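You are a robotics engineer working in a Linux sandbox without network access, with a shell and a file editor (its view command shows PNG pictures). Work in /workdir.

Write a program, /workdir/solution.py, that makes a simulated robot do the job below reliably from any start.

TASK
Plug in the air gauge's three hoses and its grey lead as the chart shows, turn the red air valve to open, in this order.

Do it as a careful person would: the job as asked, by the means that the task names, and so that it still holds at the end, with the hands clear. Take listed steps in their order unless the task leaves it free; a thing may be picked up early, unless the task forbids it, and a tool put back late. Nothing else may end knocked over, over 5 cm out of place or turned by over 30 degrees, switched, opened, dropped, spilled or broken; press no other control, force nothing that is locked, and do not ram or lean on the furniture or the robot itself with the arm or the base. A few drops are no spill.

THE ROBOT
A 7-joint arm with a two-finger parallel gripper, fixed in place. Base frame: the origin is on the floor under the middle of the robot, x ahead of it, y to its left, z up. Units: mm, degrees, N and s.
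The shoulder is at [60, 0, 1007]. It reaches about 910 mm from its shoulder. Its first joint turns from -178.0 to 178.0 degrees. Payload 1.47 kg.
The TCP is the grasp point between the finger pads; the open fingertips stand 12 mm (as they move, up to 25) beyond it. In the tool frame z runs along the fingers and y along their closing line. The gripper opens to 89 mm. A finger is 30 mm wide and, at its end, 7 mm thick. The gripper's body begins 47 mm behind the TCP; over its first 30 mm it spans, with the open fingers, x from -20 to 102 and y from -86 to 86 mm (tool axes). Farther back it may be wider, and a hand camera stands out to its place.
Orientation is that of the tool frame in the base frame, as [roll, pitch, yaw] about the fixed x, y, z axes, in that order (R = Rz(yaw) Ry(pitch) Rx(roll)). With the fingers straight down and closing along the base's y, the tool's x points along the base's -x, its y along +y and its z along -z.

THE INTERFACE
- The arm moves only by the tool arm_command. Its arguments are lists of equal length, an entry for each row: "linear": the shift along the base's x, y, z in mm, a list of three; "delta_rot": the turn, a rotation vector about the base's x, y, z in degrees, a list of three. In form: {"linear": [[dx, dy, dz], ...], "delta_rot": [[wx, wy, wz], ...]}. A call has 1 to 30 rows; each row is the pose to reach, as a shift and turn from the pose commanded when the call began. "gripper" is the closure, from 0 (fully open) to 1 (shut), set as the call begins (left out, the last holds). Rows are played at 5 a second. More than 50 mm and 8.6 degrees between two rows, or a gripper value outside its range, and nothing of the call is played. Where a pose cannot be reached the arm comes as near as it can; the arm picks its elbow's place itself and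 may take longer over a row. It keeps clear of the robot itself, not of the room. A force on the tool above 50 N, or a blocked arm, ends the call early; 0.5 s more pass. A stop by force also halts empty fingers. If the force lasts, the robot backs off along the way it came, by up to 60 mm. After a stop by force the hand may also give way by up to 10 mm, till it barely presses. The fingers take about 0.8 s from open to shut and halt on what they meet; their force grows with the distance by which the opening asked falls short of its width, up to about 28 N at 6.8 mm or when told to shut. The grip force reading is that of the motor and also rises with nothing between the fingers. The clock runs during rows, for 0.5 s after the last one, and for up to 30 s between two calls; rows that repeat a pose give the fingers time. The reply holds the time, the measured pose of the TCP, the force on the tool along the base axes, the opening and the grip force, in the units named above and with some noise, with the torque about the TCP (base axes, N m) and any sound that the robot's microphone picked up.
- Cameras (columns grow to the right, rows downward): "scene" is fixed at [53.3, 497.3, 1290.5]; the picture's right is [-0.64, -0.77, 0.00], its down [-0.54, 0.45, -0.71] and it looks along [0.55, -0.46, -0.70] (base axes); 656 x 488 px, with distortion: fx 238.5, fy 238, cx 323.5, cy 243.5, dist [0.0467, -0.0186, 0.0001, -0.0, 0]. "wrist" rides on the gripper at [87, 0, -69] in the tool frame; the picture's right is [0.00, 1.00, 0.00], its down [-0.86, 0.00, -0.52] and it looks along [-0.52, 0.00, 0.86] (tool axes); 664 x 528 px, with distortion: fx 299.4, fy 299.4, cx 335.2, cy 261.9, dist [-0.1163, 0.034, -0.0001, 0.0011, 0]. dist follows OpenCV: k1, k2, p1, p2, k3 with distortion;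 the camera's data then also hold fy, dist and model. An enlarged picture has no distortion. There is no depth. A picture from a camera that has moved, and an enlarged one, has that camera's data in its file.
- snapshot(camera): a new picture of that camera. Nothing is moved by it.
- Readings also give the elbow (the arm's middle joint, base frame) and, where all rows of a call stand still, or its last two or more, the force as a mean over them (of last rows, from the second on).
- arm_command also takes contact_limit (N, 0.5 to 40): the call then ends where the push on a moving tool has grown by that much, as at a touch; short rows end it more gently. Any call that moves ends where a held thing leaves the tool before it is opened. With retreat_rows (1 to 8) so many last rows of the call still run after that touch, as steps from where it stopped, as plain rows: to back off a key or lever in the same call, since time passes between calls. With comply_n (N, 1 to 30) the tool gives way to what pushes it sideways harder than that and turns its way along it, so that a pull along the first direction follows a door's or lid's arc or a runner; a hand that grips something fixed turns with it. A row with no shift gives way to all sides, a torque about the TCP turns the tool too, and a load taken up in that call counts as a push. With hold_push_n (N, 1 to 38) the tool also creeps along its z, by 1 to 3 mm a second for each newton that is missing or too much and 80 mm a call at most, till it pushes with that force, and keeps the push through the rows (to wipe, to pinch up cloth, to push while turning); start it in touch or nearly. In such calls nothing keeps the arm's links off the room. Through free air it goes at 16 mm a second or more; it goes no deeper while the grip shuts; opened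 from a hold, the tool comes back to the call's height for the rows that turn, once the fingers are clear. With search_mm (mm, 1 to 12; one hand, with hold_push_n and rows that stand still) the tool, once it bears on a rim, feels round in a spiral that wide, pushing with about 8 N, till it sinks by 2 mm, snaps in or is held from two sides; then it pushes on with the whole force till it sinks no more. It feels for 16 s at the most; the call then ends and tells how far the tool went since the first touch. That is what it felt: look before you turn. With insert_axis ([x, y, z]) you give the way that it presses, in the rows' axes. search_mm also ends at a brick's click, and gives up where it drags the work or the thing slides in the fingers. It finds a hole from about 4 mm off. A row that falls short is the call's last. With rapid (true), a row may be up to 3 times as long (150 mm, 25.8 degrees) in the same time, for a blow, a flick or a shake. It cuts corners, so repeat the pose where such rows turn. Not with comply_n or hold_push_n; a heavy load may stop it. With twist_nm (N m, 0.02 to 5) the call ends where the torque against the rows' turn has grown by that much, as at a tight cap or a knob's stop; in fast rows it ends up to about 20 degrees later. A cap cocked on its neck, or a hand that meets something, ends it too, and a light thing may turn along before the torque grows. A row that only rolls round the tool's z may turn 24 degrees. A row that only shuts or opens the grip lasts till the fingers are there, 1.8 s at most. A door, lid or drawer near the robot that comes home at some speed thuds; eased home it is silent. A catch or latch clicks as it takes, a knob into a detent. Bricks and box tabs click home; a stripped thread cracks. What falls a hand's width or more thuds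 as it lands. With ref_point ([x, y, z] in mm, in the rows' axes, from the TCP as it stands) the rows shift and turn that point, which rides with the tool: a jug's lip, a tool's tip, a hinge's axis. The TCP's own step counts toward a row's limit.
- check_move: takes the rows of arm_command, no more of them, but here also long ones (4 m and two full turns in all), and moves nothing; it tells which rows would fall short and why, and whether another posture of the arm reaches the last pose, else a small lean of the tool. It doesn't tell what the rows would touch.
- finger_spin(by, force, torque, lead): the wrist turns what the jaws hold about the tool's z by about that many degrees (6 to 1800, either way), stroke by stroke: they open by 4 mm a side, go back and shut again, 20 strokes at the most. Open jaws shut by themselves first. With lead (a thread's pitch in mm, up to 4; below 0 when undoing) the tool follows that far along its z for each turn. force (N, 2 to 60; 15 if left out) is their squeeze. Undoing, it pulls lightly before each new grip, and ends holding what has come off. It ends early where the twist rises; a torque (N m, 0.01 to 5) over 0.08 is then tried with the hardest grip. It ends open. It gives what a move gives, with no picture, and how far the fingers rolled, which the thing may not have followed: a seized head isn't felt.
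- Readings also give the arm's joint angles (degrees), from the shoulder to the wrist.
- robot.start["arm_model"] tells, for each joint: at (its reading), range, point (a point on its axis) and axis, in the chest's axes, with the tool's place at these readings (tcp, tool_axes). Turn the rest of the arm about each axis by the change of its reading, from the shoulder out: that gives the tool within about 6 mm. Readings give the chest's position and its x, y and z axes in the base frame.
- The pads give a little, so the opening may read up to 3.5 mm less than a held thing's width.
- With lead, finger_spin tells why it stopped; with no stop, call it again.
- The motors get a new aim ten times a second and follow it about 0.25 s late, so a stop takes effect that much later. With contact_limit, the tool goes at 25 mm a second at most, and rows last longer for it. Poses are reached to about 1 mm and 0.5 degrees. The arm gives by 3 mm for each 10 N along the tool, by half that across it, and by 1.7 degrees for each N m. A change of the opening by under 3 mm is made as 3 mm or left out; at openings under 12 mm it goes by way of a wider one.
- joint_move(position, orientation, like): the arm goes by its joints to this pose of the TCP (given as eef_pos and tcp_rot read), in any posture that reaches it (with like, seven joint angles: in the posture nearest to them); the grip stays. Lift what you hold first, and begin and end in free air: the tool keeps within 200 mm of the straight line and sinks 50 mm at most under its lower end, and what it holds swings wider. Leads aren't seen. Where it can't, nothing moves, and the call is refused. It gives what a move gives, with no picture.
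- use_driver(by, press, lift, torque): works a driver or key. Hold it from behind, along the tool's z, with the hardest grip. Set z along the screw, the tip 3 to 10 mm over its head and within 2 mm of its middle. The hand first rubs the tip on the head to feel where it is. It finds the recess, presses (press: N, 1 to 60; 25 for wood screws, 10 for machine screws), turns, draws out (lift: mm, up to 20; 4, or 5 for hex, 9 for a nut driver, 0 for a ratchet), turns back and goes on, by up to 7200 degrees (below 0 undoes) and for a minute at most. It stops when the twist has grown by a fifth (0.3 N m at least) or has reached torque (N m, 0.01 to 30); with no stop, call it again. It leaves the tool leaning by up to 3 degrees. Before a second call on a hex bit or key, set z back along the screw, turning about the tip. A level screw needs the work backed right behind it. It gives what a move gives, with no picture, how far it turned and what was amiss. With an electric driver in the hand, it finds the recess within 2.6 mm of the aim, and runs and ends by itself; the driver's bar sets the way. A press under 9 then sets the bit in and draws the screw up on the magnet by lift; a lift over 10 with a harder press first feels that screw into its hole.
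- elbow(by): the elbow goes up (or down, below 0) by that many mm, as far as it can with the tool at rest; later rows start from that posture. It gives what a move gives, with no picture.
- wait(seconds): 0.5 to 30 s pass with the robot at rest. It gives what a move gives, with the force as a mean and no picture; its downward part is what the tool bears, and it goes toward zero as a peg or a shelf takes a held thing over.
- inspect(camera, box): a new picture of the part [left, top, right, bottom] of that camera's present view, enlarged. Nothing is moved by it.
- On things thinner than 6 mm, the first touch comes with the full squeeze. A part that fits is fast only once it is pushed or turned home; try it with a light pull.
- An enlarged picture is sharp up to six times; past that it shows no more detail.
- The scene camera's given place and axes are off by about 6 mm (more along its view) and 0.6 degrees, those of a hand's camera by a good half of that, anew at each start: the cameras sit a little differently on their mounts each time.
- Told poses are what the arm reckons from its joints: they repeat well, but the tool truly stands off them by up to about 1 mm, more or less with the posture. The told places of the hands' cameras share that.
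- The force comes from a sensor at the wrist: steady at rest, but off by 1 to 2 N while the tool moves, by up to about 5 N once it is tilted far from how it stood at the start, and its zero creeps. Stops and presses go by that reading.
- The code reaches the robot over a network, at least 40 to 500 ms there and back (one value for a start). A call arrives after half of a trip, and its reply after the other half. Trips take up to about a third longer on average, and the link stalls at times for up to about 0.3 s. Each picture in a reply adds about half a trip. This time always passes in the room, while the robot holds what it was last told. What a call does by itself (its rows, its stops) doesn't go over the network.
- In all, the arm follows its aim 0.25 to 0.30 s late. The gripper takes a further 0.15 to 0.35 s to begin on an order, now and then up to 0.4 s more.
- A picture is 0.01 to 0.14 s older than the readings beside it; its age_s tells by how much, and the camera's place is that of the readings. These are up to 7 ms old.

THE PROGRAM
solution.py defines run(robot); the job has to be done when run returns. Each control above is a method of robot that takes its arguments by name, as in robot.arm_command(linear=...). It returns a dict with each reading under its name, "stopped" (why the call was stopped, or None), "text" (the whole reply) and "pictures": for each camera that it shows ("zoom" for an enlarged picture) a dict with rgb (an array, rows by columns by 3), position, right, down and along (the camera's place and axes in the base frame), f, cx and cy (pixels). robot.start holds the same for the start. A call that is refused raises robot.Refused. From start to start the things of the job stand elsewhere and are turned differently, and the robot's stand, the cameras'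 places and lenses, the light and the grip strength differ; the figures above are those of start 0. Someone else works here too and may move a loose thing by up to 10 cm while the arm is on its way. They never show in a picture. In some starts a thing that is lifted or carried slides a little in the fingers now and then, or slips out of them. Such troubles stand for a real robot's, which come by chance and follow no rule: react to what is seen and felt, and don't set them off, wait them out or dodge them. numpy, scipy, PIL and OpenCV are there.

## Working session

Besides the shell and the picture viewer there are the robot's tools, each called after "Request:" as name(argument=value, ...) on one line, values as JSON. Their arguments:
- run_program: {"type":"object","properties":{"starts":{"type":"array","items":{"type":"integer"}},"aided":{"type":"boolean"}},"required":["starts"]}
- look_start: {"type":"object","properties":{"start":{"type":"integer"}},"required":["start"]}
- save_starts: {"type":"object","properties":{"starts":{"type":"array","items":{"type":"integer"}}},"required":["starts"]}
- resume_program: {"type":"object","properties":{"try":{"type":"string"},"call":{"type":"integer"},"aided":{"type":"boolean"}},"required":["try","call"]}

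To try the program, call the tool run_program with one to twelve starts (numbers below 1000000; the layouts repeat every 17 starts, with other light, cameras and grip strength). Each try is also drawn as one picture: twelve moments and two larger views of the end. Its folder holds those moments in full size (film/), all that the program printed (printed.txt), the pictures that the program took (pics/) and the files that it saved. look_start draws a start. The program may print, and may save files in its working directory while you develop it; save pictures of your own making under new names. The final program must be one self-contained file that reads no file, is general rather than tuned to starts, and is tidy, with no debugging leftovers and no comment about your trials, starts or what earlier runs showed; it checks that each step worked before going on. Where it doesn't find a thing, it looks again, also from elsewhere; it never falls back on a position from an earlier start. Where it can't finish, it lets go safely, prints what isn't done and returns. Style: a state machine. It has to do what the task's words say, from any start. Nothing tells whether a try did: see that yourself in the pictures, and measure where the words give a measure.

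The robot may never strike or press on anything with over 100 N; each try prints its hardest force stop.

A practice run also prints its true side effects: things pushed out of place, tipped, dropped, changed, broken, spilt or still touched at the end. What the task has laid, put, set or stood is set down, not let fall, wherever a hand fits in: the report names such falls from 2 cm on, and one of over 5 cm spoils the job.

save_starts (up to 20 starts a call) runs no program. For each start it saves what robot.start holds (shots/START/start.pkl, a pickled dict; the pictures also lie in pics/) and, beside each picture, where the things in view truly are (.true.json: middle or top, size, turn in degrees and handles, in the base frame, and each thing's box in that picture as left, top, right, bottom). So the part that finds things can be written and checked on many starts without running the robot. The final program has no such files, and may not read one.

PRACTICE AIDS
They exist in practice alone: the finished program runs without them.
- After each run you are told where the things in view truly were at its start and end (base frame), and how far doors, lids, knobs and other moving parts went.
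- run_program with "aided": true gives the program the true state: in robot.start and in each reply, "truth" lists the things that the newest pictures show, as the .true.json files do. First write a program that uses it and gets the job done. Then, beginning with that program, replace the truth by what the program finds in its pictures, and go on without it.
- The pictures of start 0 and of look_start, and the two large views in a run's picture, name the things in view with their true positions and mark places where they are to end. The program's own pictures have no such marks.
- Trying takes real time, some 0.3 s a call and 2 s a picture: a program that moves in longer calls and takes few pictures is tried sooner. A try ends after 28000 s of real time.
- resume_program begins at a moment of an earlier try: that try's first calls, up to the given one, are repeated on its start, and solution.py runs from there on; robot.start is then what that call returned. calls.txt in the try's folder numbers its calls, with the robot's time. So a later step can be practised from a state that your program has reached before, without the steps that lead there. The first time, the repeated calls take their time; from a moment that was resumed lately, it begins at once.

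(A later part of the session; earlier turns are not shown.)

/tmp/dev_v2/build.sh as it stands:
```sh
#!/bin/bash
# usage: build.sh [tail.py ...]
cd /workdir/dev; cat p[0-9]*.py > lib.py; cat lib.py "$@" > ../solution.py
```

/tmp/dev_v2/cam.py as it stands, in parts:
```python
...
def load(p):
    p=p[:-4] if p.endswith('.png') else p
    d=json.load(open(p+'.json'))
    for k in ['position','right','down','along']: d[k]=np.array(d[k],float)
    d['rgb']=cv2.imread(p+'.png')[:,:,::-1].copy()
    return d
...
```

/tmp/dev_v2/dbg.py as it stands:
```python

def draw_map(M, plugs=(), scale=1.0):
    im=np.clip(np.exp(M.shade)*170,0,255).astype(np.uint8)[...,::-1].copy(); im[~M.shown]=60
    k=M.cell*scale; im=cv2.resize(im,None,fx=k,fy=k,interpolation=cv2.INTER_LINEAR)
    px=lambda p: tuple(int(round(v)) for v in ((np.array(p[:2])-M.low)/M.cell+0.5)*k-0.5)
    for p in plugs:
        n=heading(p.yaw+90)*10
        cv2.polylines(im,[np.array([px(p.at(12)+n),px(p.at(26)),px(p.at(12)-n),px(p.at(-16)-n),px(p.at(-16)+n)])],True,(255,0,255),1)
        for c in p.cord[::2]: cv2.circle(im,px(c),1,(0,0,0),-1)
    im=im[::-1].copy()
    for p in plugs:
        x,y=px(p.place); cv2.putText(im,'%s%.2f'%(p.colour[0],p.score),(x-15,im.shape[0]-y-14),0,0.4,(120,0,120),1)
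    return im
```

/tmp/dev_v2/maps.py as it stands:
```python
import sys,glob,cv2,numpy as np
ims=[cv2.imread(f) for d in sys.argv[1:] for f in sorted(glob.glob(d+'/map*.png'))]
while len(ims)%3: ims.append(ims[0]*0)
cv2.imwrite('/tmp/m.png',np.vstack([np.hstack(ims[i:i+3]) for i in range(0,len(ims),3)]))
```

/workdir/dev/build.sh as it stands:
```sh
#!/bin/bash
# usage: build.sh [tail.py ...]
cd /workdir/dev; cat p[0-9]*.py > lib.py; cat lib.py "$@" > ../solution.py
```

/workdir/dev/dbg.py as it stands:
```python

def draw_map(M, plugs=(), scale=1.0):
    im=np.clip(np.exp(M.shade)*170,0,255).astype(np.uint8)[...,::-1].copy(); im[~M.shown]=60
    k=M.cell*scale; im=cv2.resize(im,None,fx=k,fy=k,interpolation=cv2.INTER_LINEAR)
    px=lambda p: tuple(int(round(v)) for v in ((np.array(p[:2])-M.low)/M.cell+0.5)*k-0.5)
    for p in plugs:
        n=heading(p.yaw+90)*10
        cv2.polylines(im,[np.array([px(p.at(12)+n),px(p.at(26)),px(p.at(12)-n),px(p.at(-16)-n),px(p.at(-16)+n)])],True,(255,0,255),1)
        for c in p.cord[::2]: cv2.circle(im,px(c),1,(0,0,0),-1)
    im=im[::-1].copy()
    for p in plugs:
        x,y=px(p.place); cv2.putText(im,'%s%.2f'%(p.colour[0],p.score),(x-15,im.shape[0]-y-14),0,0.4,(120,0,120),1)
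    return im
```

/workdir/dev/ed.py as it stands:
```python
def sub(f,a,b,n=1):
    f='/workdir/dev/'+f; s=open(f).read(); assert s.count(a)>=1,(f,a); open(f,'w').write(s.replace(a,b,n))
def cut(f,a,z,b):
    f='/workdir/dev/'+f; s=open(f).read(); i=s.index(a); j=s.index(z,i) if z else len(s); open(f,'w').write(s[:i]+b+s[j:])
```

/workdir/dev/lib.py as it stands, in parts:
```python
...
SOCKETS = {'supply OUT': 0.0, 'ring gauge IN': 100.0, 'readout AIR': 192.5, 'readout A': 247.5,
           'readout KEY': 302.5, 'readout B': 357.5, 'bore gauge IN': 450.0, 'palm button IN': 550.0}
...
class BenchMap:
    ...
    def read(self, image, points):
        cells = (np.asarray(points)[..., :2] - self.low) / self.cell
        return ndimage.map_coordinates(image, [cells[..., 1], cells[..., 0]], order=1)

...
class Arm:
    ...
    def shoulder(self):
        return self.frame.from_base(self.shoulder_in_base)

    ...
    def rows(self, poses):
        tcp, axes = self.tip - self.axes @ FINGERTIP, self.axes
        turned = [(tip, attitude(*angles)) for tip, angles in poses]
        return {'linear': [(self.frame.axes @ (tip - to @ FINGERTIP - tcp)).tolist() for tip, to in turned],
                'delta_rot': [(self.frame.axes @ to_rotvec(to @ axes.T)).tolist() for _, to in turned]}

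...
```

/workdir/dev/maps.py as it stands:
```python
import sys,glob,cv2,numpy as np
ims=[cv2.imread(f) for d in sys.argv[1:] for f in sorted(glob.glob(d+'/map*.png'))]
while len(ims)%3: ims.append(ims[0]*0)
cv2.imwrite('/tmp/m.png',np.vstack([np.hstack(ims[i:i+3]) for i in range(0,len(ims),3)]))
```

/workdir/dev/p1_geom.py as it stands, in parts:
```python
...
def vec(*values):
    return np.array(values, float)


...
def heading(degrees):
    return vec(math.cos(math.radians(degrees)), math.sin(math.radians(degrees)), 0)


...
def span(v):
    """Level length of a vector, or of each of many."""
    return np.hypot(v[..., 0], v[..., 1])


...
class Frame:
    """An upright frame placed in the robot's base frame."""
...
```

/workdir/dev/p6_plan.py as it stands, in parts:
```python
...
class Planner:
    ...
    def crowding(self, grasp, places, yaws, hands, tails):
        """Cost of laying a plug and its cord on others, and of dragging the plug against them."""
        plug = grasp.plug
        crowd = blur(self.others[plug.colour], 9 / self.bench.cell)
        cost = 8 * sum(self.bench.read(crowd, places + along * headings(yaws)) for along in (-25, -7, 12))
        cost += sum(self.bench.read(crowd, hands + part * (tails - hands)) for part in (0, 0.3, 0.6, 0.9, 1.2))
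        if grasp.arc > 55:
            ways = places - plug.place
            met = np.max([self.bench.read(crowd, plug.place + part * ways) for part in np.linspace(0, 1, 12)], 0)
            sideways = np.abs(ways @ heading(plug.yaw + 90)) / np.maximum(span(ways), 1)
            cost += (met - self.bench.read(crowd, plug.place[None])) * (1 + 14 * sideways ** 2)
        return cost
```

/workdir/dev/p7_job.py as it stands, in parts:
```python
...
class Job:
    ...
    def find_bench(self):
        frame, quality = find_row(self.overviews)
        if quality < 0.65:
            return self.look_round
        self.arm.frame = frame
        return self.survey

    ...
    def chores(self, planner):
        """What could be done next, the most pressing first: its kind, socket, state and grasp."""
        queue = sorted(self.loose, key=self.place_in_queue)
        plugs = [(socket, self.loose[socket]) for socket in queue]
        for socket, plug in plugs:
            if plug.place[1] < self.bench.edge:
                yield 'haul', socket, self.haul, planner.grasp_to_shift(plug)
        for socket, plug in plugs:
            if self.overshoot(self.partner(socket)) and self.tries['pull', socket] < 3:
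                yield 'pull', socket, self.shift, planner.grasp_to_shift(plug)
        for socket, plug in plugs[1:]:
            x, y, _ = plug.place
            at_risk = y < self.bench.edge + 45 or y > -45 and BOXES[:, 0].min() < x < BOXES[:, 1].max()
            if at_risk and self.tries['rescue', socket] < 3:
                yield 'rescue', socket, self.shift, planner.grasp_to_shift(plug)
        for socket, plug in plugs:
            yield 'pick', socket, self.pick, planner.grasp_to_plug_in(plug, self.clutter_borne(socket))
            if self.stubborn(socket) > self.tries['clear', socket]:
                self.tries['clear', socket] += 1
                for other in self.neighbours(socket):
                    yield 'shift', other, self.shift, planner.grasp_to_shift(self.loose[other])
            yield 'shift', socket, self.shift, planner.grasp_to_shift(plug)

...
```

View /tmp/m.png

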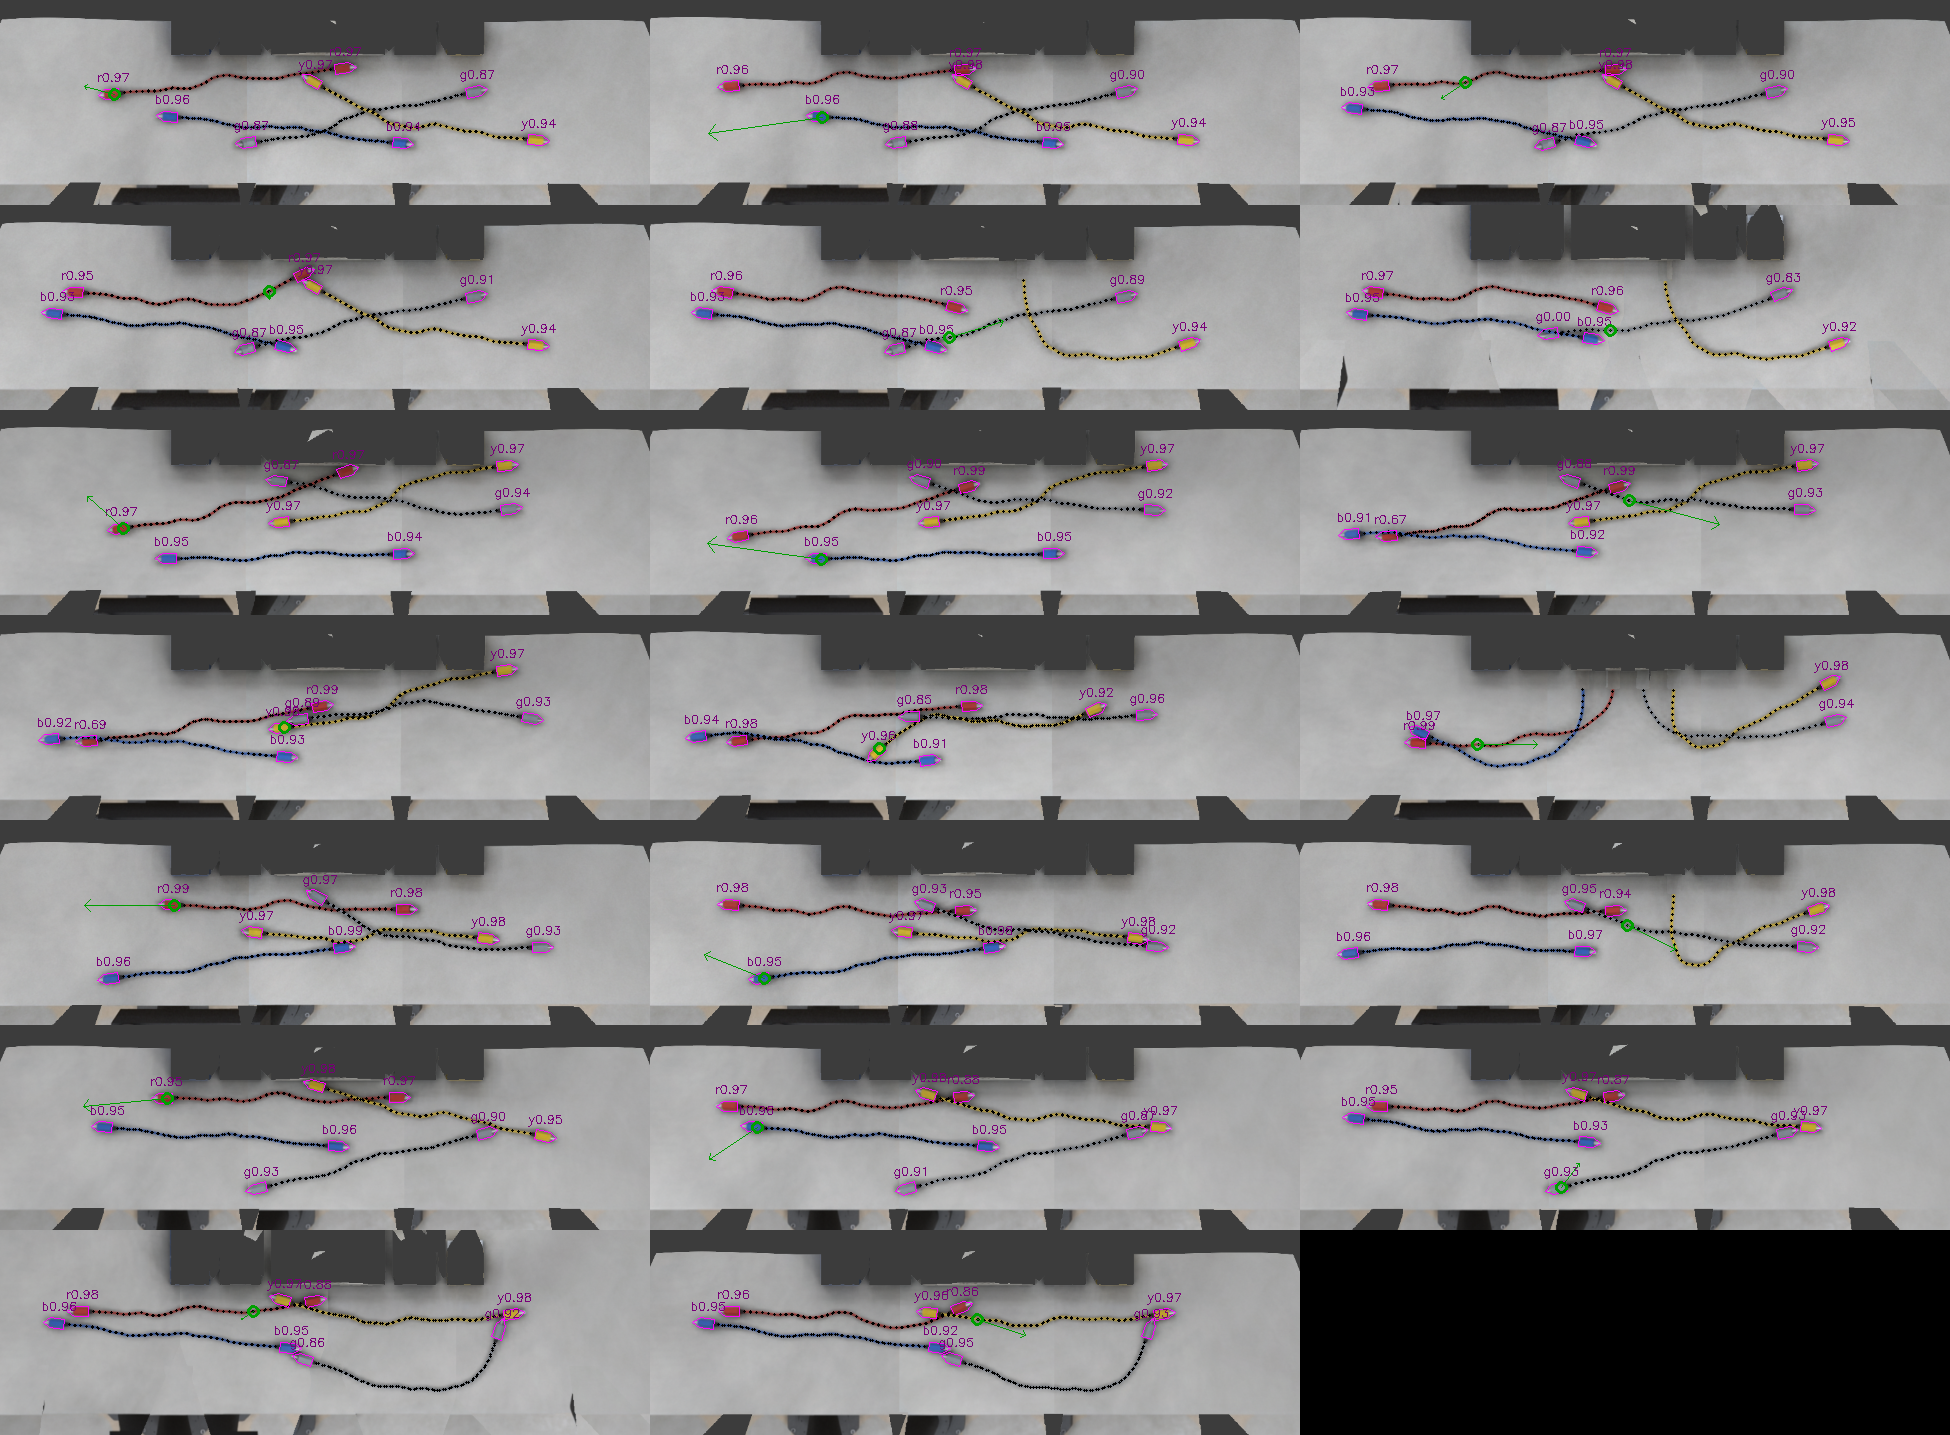

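```bash
cd /workdir && python3 - <<'E'
import sys; sys.path.insert(0,'/workdir/dev')
from ed import *
cut('p6_plan.py','            ways = places - plug.place','        return cost','''            lengths = np.maximum(span(places - plug.place), 1)[:, None]
            ways = (places - plug.place) / lengths
            met = np.max([self.bench.read(crowd, plug.place + (12 + part * (lengths - 12)) * ways)
                          for part in np.linspace(0, 1, 12)], 0)
            cost += met + (14 * met + (0 if plug.score else 2)) * (ways @ heading(plug.yaw + 90)) ** 2
''')
cut('p7_job.py',"            x, y, _ = plug.place","                yield 'rescue'","""            walled_in = plug.place[1] > -45 and np.abs(plug.cord[:25, 0] - SOCKETS[queue[0]]).min() < 55
            if (walled_in or plug.place[1] < self.bench.edge + 35) and self.tries['rescue', socket] < 3:
""")
E
cat > dev/mkres.py <<'E'
# usage: mkres.py RUN CALL  -> writes dev/x_res.py (RESUME hook with that run's frame)
import sys,pickle,base64,re,numpy as np
d=sys.argv[1]; D=pickle.load(open(d+'/data.pkl','rb')); i=[x for x in D if x['n']<=int(sys.argv[2])][-1]
s=int(re.search(r'start(\d+)',d).group(1))%17; st=pickle.load(open(f'/workdir/shots/{s}/start.pkl','rb'))
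keep={k:st[k] for k in ('arm_model','chest position','chest axes')}
body=sys.argv[3] if len(sys.argv)>3 else 'job.find_bench=lambda: job.let_go; job.find_bench.__name__="x"; job.run()'
open('/workdir/dev/x_res.py','w').write(f'''
_KEEP={keep!r}
_run=run
def run(robot):
    robot.start.update({{k:v for k,v in _KEEP.items() if k not in robot.start}})
    robot.start['pictures']=robot.snapshot(camera='wrist')['pictures']
    _run(robot)
def RESUME(job):
    job.arm.frame=Frame({i['frame'][0].tolist()},{float(i['frame'][1])}); job.arm.mount=np.array({i['mount'].tolist()}); job.surveyed=job.touched=True
    {body}
''')
E
dev/build.sh dbg.py x_full.py; python3 dev/t_choose.py runs/015_start10:{2,3,5,6}  runs/015_start13:{2,3,4} | sed 's/runs.015_//; s/array//g; s/np.float64//' | cut -c1-150; python3 dev/mkres.py runs/014_start0 345; sed -n 340,346p runs/014_start0/calls.txt; dev/build.sh dbg.py x_full.py x_res.py; cut -c1-200 dev/x_res.py
```

```text
start10:2 shift {('shift', 'readout B'): 1} [290. -78.   2.] 24.0 [-28.   0.   0.] 0 (([ 48., -32.,   0.]), (0.0)) t 0.8 0.0 0.0
start10:3 pick {('pick', 'readout B'): 1} [252. -57.   7.] 0 [150.   9.  -5.] 1 None t 0.7 0.0 0.0
start10:5 shift {('shift', 'readout KEY'): 1} [ 220. -155.    2.] 84.0 [7. 0. 0.] 0 (([108.,  32.,   0.]), (0.0)) t 0.7 0.1 0.0
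start10:6 shift {('shift', 'readout KEY'): 1} [ 241. -142.    2.] 96.0 [-2.  0.  0.] 0 (([156.,  16.,   0.]), (0.0)) t 1.0 0.0 0.0
start13:2 shift {('shift', 'readout B'): 1} [316. -67.   2.] 120.0 [-21.   0.   0.] 0 (([192., -80.,   0.]), (0.0)) t 0.6 0.0 0.0
start13:3 shift {('shift', 'readout B'): 1} [325. -66.   2.] 120.0 [-20.   0.   0.] 0 (([132., -64.,   0.]), (0.0)) t 1.0 0.1 0.0
start13:4 shift {('shift', 'readout B'): 1} [275. -69.   2.] 72.0 [-11.   0.   0.] 0 (([108., -32.,   0.]), (0.0)) t 0.8 0.0 0.0
340 513.6 s arm_command
341 513.7 s snapshot
342 516.3 s arm_command
343 516.4 s snapshot
344 518.6 s arm_command
345 518.7 s snapshot
346 520.9 s arm_command

_KEEP={'arm_model': {'at': [-79.6, -52.15, 42.02, 113.06, 33.72, 107.36, 140.58], 'range': [[-175.0, 175.0], [-116.0, 118.0], [-175.0, 175.0], [-3.0, 181.0], [-175.0, 175.0], [-95.0, 178.0], [-175.0, 
_run=run
def run(robot):
    robot.start.update({k:v for k,v in _KEEP.items() if k not in robot.start})
    robot.start['pictures']=robot.snapshot(camera='wrist')['pictures']
    _run(robot)
def RESUME(job):
    job.arm.frame=Frame([380.2255805627725, 417.5699557827003, 740.5704996727352],-45.07528212856694); job.arm.mount=np.array([1.0014426316437315, 0.8459152190386521, -8.534861921067494, 0.08206693894
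    job.find_bench=lambda: job.let_go; job.find_bench.__name__="x"; job.run()
```

Request:
resume_program(try="014_start0", call=345)

```text
start 0: the program ran to its end; ended at 666 s after 92 calls; force stops 0; side effects: none; picture: runs/016_start0/film.png
truly, at the start (base frame, mm): blue hose middle [295.0, 239.0, 743.0]; blue hose plug middle [105.0, 375.0, 747.0], turned 54.0 degrees; blue hose plug middle [485.0, 102.0, 747.0], turned 54.0 degrees; red hose middle [492.0, 210.0, 743.0]; red hose plug middle [320.0, 369.0, 747.0], turned 47.0 degrees; red hose plug middle [663.0, 51.0, 747.0], turned 47.0 degrees; yellow hose middle [607.0, -53.0, 743.0]; yellow hose plug middle [431.0, 101.0, 747.0], turned 49.0 degrees; yellow hose plug middle [783.0, -207.0, 747.0], turned 49.0 degrees; grey lead middle [562.0, 106.0, 743.0]; grey lead plug middle [398.0, 273.0, 747.0], turned 44.0 degrees; grey lead plug middle [726.0, -61.0, 747.0], turned 44.0 degrees; red air valve middle [450.0, 486.0, 825.0], turned to 0.0 degrees (shut 0.0, open 90.0)
truly, at the end (base frame, mm): blue hose middle [424.0, 245.0, 782.0]; blue hose plug middle [374.0, 408.0, 780.0], turned 136.0 degrees; blue hose plug middle [509.0, 272.0, 780.0], turned 137.0 degrees; red hose middle [428.0, 193.0, 762.0]; red hose plug middle [444.0, 338.0, 780.0], turned -45.0 degrees; red hose plug middle [548.0, 233.0, 780.0], turned 135.0 degrees; yellow hose middle [566.0, 43.0, 761.0]; yellow hose plug middle [626.0, 156.0, 780.0], turned -45.0 degrees; yellow hose plug middle [692.0, 90.0, 780.0], turned 136.0 degrees; grey lead middle [587.0, 76.0, 769.0]; grey lead plug middle [587.0, 195.0, 780.0], turned -46.0 degrees; grey lead plug middle [762.0, 20.0, 780.0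], turned 134.0 degrees; red air valve middle [451.0, 485.0, 825.0], turned to 90.0 degrees (shut 0.0, open 90.0)
truly, parts that move: red air valve turns from 0 (shut) to 90 (open) degrees: 0 at the start, 0 to 90 on the way, 90 at the end
all is plugged in and the air is on
```

```bash
cd /workdir && sed -n 1,60p runs/016_start0/log.txt | cut -c1-170; python3 dev/maps.py runs/016_start0
```

```text
== let_go
== look
  #1 t520 [579.0 -172.3 226.6] [90.1 15.9 -0.2] F [-0.1 0.6 -0.6] w 88.7  J [-9 19 64 -69] 
  #3 t523 [269.9 -173.6 224.7] [90.0 15.8 0.2] F [-0.3 0.4 -0.5] w 88.7  J [5 15 52 -43] 
  #5 t525 [-39.7 -172.3 225.9] [89.7 16.3 0.0] F [-0.2 0.5 -0.6] w 88.7  J [38 28 56 -4] 
  #7 t528 [-170.8 -109.4 181.9] [90.0 19.7 -0.0] F [-0.1 0.6 -0.5] w 88.7  J [66 16 38 22] 
  #9 t530 [121.1 -109.6 182.0] [90.0 19.8 0.1] F [-0.2 0.4 -0.3] w 88.7  J [22 21 36 -24] 
  #11 t533 [420.0 -110.0 182.0] [90.0 20.3 0.1] F [-0.2 0.5 -0.4] w 88.7  J [-2 22 43 -60] 
  #13 t535 [640.2 -109.1 181.4] [90.1 20.0 -0.1] F [-0.3 0.1 -0.8] w 88.7  J [-5 23 64 -69] 
   edge -260.0 gaps [0.5 0.0 0.0 -0.5 -0.5 0.5 0.0] {'supply OUT': ('[362 -425]', 282, 0.0)}
== choose
== haul supply OUT blue [362 -425] 282 arc 168.0 [102 0 0] open 18 clutter 0
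  #15 t539 [333.9 -299.4 95.4] [101.8 11.8 -0.2] F [-0.2 0.5 -0.2] w 18.0  J [-3 16 38 -80] 
  #17 t541 [324.2 -233.9 23.5] [102.1 0.1 0.4] F [-0.2 0.2 -0.4] w 18.0  J [8 -1 30 -53] 
  #18 t542 [324.6 -234.2 23.8] [102.1 0.1 0.3] F [-0.3 0.2 -0.3] w 18.0  J [8 -1 30 -53] 
  #19 t545 [325.2 -234.7 0.1] [102.1 0.1 0.3] F [-0.1 0.0 0.6] w 18.0  J [8 -2 25 -52] stopped in row 11: the force on the tool changed by as much 
  #20 t547 [325.3 -234.7 0.1] [102.0 0.1 0.3] F [0.0 -0.2 0.1] w 3.6  J [8 -2 25 -52] 
  #21 t554 [275.3 -139.5 196.0] [12.4 -0.1 0.0] F [-0.3 0.4 -1.8] w 3.6  J [19 2 62 47] 
  #22 t557 [274.7 -140.5 23.2] [11.8 0.3 -0.2] F [0.2 -0.2 0.9] w 3.6  J [18 -8 32 56] 
  #23 t558 [274.9 -140.5 23.5] [11.8 0.3 -0.2] F [0.2 -0.2 0.8] w 3.6  J [18 -8 32 56] 
  #24 t560 [275.5 -138.8 8.3] [11.9 0.4 -0.2] F [-0.6 0.8 1.6] w 3.6  J [17 -9 30 57] stopped in row 8: the force on the tool changed by as much a
== let_go
  #25 t562 [275.5 -139.9 8.0] [11.8 0.4 -0.2] F [0.0 -0.6 -0.0] w 17.7  J [17 -9 30 57] 
  #26 t564 [275.2 -139.6 149.9] [11.9 0.4 -0.1] F [0.0 0.3 -0.7] w 17.7  J [19 1 54 49] 
== look
  #27 t567 [580.5 -173.4 225.6] [89.7 16.0 0.2] F [-0.5 0.4 -0.8] w 88.7  J [8 12 63 -65] 
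  #29 t570 [270.2 -172.8 225.5] [89.8 15.7 -0.1] F [0.0 0.5 -0.9] w 88.7  J [20 23 54 -50] 
  #31 t572 [-40.7 -172.5 226.3] [90.2 16.2 0.1] F [-0.0 0.5 -0.8] w 88.7  J [44 37 61 -11] 
   edge -261.25 gaps [0.0 0.0 -0.4 -0.5 -0.5 -0.5 0.1] {'supply OUT': ('[103 -179]', 189, 0.96)}
== choose
== pick supply OUT blue [103 -179] 189 arc 0 [189 9 0] open 28 clutter 0
  #33 t577 [175.0 -167.2 94.9] [188.9 12.0 -0.2] F [-0.2 0.3 -0.5] w 28.4  J [7 14 51 -131] 
  #35 t579 [110.3 -178.9 26.0] [190.1 8.9 0.2] F [-0.1 0.2 -0.8] w 28.4  J [14 15 34 -124] 
  #36 t580 [110.3 -178.6 26.2] [190.1 8.9 0.2] F [-0.3 0.2 -0.8] w 28.4  J [14 15 34 -124] 
  #37 t583 [111.3 -177.9 2.0] [190.1 8.9 0.2] F [-0.2 -0.2 0.1] w 28.1  J [14 15 29 -124] stopped in row 12: the force on the tool changed by as much 
  #38 t585 [111.2 -177.8 2.2] [190.1 8.9 0.2] F [-0.3 -0.1 0.7] w 16.3  J [14 15 29 -124] 
== carry supply OUT blue [105 -179] 190 arc 0 [190 9 0] open 28 clutter 0
  #39 t590 [0.5 -91.8 49.2] [90.2 9.0 -0.3] F [0.8 -0.0 -0.4] w 16.8  J [26 -9 24 16] 
== take_aim
   fit [6.1 -1.5 -3.8 9.8 0.6 0.2] 0.7 guess [7.3 -0.0 -4.0] 8.9
== enter
  #41 t594 [1.2 -45.3 35.6] [89.2 9.0 0.1] F [0.8 -0.0 -0.2] w 16.8 d -13.9 e [-0.3 0.4] T [-0.06 -0.02 -0.03] J [23 -16 24 21] 
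  #42 t594 [1.9 -40.8 35.6] [89.2 9.5 0.1] F [0.8 0.0 -0.4] w 16.8 d -9.5 e [0.4 0.4] T [-0.06 -0.01 -0.02] J [23 -16 24 22] 
  #43 t596 [1.5 -35.8 35.5] [89.8 9.0 0.1] F [0.8 -0.0 -0.4] w 16.8 d -4.4 e [-0.0 0.3] T [-0.05 -0.02 -0.03] J [23 -16 25 21] 
  #44 t597 [1.5 -35.8 35.5] [89.8 9.0 0.1] F [0.7 -0.0 -0.4] w 16.8 d -4.4 e [-0.0 0.3] T [-0.05 -0.04 -0.03] J [23 -16 25 21] 
  #45 t599 [1.6 -29.1 35.2] [89.4 9.4 -0.0] F [0.6 -0.5 0.9] w 16.8 d 2.2 e [0.1 -0.1] T [-0.02 0.01 -0.03] J [22 -17 25 22] stopped in row 8: the force on the tool chang
  #46 t600 [0.8 -29.8 35.0] [89.4 9.2 0.0] F [0.5 -0.4 0.2] w 16.3 d 1.6 e [-0.7 -0.3] T [-0.11 -0.01 -0.03] J [22 -17 25 22] 
  #47 t601 [1.5 -28.3 35.3] [89.3 9.2 0.0] F [1.3 -3.3 1.8] w 16.3 d 3.1 e [0.1 0.0] T [-0.11 -0.01 -0.05] J [22 -17 25 22] 
  #48 t603 [1.5 -27.2 35.1] [89.5 9.4 -0.1] F [1.0 -4.4 1.9] w 16.3 d 4.2 e [0.0 -0.2] T [-0.09 -0.02 -0.05] J [22 -17 25 22] 
  #49 t604 [1.6 -26.4 35.2] [89.6 9.1 -0.1] F [0.1 -6.6 1.7] w 16.3 d 4.9 e [0.1 -0.0] T [-0.12 -0.02 -0.02] J [22 -17 26 22] 
== push_home
  #50 t605 [1.5 -23.4 35.4] [89.6 9.2 -0.1] F [0.2 -5.6 0.8] w 16.3 d 8.0 e [-0.0 0.1] T [-0.15 0.02 -0.02] J [22 -17 26 22] 
  #51 t606 [1.3 -22.7 35.1] [89.3 9.1 -0.1] F [0.3 -9.1 2.6] w 16.3 d 8.7 e [-0.2 -0.1] T [-0.15 -0.01 -0.03] J [22 -17 26 22] 
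  #52 t608 [1.3 -22.1 35.3] [89.1 8.8 -0.2] F [1.0 -12.5 3.4] w 16.3 d 9.3 e [-0.1 0.0] T [-0.19 -0.02 -0.05] J [22 -17 27 22] 
  #53 t609 [1.4 -21.9 35.5] [89.3 8.7 0.3] F [0.8 -14.1 2.8] w 16.3 d 9.6 e [-0.0 0.2] T [-0.27 -0.01 -0.05] J [22 -16 27 21] 
  #54 t610 [1.6 -21.5 35.3] [89.6 9.0 -0.2] F [0.2 -16.0 3.3] w 16.3 d 9.9 e [0.1 0.1] T [-0.31 -0.03 -0.03] J [22 -18 26 22] 
  #55 t611 [1.6 -17.0 35.4] [89.5 9.3 -0.1] F [0.1 -13.3 -0.2] w 16.3 d 14.4 e [0.1 0.1] T [-0.35 -0.01 0.03] J [22 -18 26 22]  heard: snap
  #56 t613 [1.5 -17.0 35.5] [89.4 9.5 0.0] F [-0.6 -2.4 -7.0] w 16.3 d 14.4 e [0.0 0.3] T [-0.37 -0.02 0.05] J [22 -18 26 22] 
  #57 t614 [1.5 -16.9 35.4] [89.4 9.8 0.0] F [-0.6 -2.7 -4.7] w 16.3 d 14.5 e [0.0 0.2] T [-0.35 0.01 0.03] J [22 -18 25 22] 
  #58 t615 [1.5 -16.9 35.3] [89.6 9.9 0.1] F [-0.4 -3.0 -1.8] w 16.3 d 14.4 e [0.0 0.1] T [-0.28 -0.01 0.00] J [22 -18 25 22] 
```

View /tmp/m.png

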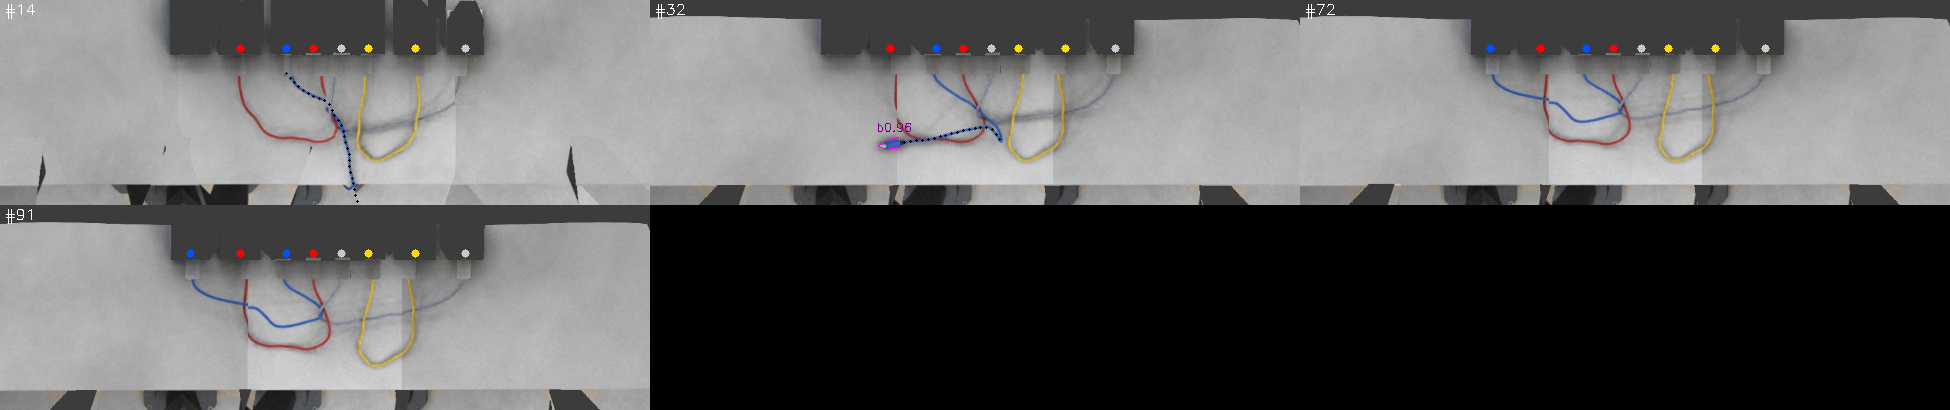

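```bash
cd /workdir; python3 dev/mkres.py runs/015_start4 47 "probe(job)"; cat >> dev/x_res.py <<'E'
def probe(job):
    arm=job.arm; print('shoulder',arm.shoulder.round())
    def chk(p,a):
        r=arm.robot.check_move(**arm.rows([(vec(p[0],p[1],60),a),(vec(*p),a)])); return r
    r=chk((-152,-206,2),(187,9,0)); print({k:v for k,v in r.items() if k!='pictures'})
    for a in ((187,9,0),(150,9,0),(90,9,0),(187,9,-12),(187,9,12),(7,0,0)):
        print(a)
        for y in (-150,-180,-210,-235):
            print(y,' '.join('.' if 'short' not in chk((x,y,2),a)['text'] or 'no row' in chk((x,y,2),a)['text'] else 'X' for x in range(-260,141,50)))
E
dev/build.sh dbg.py x_full.py x_res.py
```

```text
(no output)
```

Request:
resume_program(try="015_start4", call=47)

```text
start 4: the program ran to its end; ended at 142 s after 315 calls; force stops 0; side effects: none; picture: runs/017_start4/film.png
truly, at the start (base frame, mm): blue hose middle [98.0, 338.0, 743.0]; blue hose plug middle [-134.0, 308.0, 747.0], turned 97.0 degrees; blue hose plug middle [330.0, 368.0, 747.0], turned 97.0 degrees; red hose middle [220.0, 450.0, 743.0]; red hose plug middle [-14.0, 455.0, 747.0], turned 89.0 degrees; red hose plug middle [454.0, 444.0, 747.0], turned 89.0 degrees; yellow hose middle [386.0, 392.0, 743.0]; yellow hose plug middle [153.0, 399.0, 747.0], turned 84.0 degrees; yellow hose plug middle [618.0, 385.0, 747.0], turned 83.0 degrees; grey lead middle [495.0, 389.0, 745.0]; grey lead plug middle [280.0, 470.0, 748.0], turned 58.0 degrees; grey lead plug middle [726.0, 367.0, 747.0], turned 92.0 degrees; red air valve middle [24.0, 612.0, 825.0], turned to 0.0 degrees (shut 0.0, open 90.0)
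truly, at the end (base frame, mm): blue hose middle [98.0, 338.0, 743.0]; blue hose plug middle [-134.0, 308.0, 747.0], turned 97.0 degrees; blue hose plug middle [330.0, 368.0, 747.0], turned 97.0 degrees; red hose middle [39.0, 442.0, 743.0]; red hose plug middle [-194.0, 456.0, 747.0], turned 86.0 degrees; red hose plug middle [273.0, 442.0, 747.0], turned 93.0 degrees; yellow hose middle [386.0, 392.0, 743.0]; yellow hose plug middle [153.0, 399.0, 747.0], turned 84.0 degrees; yellow hose plug middle [618.0, 385.0, 747.0], turned 83.0 degrees; grey lead middle [425.0, 398.0, 746.0]; grey lead plug middle [198.0, 451.0, 748.0], turned 70.0 degrees; grey lead plug middle [657.0, 367.0, 747.0], turned 84.0 degrees; red air valve middle [24.0, 612.0, 825.0], turned to 0.0 degrees (shut 0.0, open 90.0)
truly, parts that move: red air valve turns from 0 (shut) to 90 (open) degrees: 0 at the start, 0 to 0 on the way, 0 at the end
shoulder [  37. -513.  267.]
{'stopped': None, 'text': "would fall short: row 2 (row 2: the arm would meet the robot's body; short by 48.0 mm and 0.0 degrees; another posture of the arm reaches the last pose)", 'would fall short': "row 2 (row 2: the arm would meet the robot's body; short by 48.0 mm and 0.0 degrees; another posture of the arm reaches the last pose)"}
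(187, 9, 0)
-150 X X . . . . . . .
-180 X X X . . . . . .
-210 X X X . . . . . .
-235 X X X . . . . . .
(150, 9, 0)
-150 X X X . . . . . .
-180 X X X . . . . . .
-210 X X X X . . . . .
-235 X X X . . . . . .
(90, 9, 0)
-150 X X X . . . . . .
-180 X X X . . . . . .
-210 X X X X . . . . .
-235 X X X X . . . . .
(187, 9, -12)
-150 X X X . . . . . .
-180 X X X X . . . . .
-210 X X X X . . . . .
-235 X X X . . . . . .
(187, 9, 12)
-150 X . . . . . . . .
-180 X X . . . . . . .
-210 X X X . . . . . .
-235 X X X . . . . . .
(7, 0, 0)
-150 X X X X X X X X X
-180 X X X X X X X X X
-210 X X X X X X X X X
-235 X X X X X X X X X
```

```bash
cd /workdir && for s in 4 10 15; do echo $s; grep -A9 "== shift supply OUT" runs/015_start$s/log.txt | grep "#" | sed 's/F \[[^]]*\]//' | cut -c1-130 | tail -n 9; done; python3 -c "
import pickle
st=pickle.load(open('shots/4/start.pkl','rb')); m=st['arm_model']
for k in m: print(k,m[k])"
```

```text
4
  #66 t136 [-108.4 -200.7 150.4] [188.3 0.3 0.1]  w 17.7  J [-34 -16 56 -60] 
  #75 t155 [-32.5 -190.9 95.1] [187.3 12.2 0.1]  w 17.7  J [34 31 49 -115] 
  #77 t158 [-96.6 -198.7 24.1] [187.2 -0.2 0.2]  w 17.7  J [24 2 28 -76] 
  #78 t159 [-96.5 -198.6 24.2] [187.2 -0.1 0.1]  w 17.7  J [24 3 28 -76] 
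  #79 t162 [-97.0 -198.5 -0.1] [187.1 -0.1 0.1]  w 17.7  J [24 -3 23 -72] stopped in row 11: the force on the tool changed by as m
  #80 t164 [-97.0 -198.5 -0.1] [187.1 -0.1 0.1]  w 4.1  J [24 -3 23 -72] 
  #81 t168 [-216.9 -151.8 21.6] [187.2 -0.2 0.1]  w 4.4  J [57 -34 39 -37] 
  #82 t170 [-216.8 -151.7 21.7] [187.2 -0.2 0.1]  w 4.4  J [57 -34 39 -37] 
  #83 t172 [-217.2 -149.6 2.7] [187.2 -0.2 0.1]  w 4.4  J [53 -38 37 -35] 
10
  #44 t91 [29.5 -129.1 95.0] [176.0 12.2 0.2]  w 28.0  J [-3 17 44 -104] 
  #46 t92 [-35.9 -123.9 26.4] [176.1 9.2 -0.4]  w 28.0  J [5 18 29 -95] 
  #47 t94 [-35.5 -123.9 26.5] [176.1 9.2 -0.4]  w 28.0  J [5 18 29 -95] 
  #48 t97 [-35.8 -124.3 2.3] [176.1 9.2 -0.3]  w 28.0  J [6 20 24 -97] stopped in row 12: the force on the tool changed by as much
  #49 t99 [-35.8 -124.2 2.7] [176.1 9.2 -0.4]  w 16.8  J [6 20 24 -97] 
  #50 t104 [-264.1 -107.8 23.7] [176.0 9.1 -0.3]  w 16.5  J [28 -5 28 -50] 
  #51 t105 [-264.1 -107.8 23.9] [176.0 9.1 -0.3]  w 16.5  J [28 -5 28 -50] 
  #52 t107 [-263.8 -108.3 5.6] [176.0 9.1 -0.3]  w 16.5  J [26 -7 26 -49] 
15
  #52 t115 [-266.1 -140.2 24.0] [181.2 8.7 -0.1]  w 16.4  J [42 -8 27 -56] 
  #334 t646 [42.7 -224.7 95.6] [121.7 12.0 -0.1]  w 28.4  J [8 21 39 -64] 
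  #336 t648 [9.6 -166.6 26.2] [121.2 8.8 0.1]  w 28.4  J [18 21 20 -54] 
  #337 t649 [9.6 -166.5 26.3] [121.2 8.9 0.0]  w 28.4  J [18 21 19 -54] 
  #338 t652 [8.9 -166.5 2.0] [121.3 8.8 0.0]  w 28.4  J [18 21 14 -55] stopped in row 11: the force on the tool changed by as much
  #339 t655 [8.9 -166.5 2.3] [121.3 8.8 0.0]  w 16.4  J [18 21 14 -55] 
  #340 t657 [-3.2 -151.4 23.9] [121.3 8.8 0.0]  w 16.4  J [20 18 19 -50] 
  #341 t658 [-3.1 -151.2 24.1] [121.3 8.9 0.0]  w 16.4  J [20 18 19 -50] 
  #342 t661 [-2.6 -149.9 5.2] [121.2 8.9 0.0]  w 16.4  J [20 17 14 -49] 
at [93.44, -1.11, 0.46, 96.21, 0.01, 84.97, -85.98]
range [[-175.0, 175.0], [-116.0, 118.0], [-175.0, 175.0], [-3.0, 181.0], [-175.0, 175.0], [-95.0, 178.0], [-175.0, 175.0]]
point [[60.0, 0.0, 0.0], [60.0, 0.0, 0.0], [60.3, -5.6, 292.9], [56.8, 46.7, 294.0], [33.0, 393.9, 340.7], [33.0, 393.9, 340.7], [27.9, 469.7, 243.6]]
axis [[0.0, 0.0, 1.0], [-0.9982, -0.06, 0.0], [0.0012, -0.0193, 0.9998], [-0.9977, -0.0681, -0.0002], [-0.0678, 0.9937, -0.0889], [-0.9977, -0.0681, 0.0001], [0.0, -0.0011, -1.0]]
slides [False, False, False, False, False, False, False]
tcp [27.9, 469.5, 93.8]
tool_axes [[-1.0, 0.0019, 0.0], [0.0019, 1.0, -0.0011], [0.0, -0.0011, -1.0]]
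```

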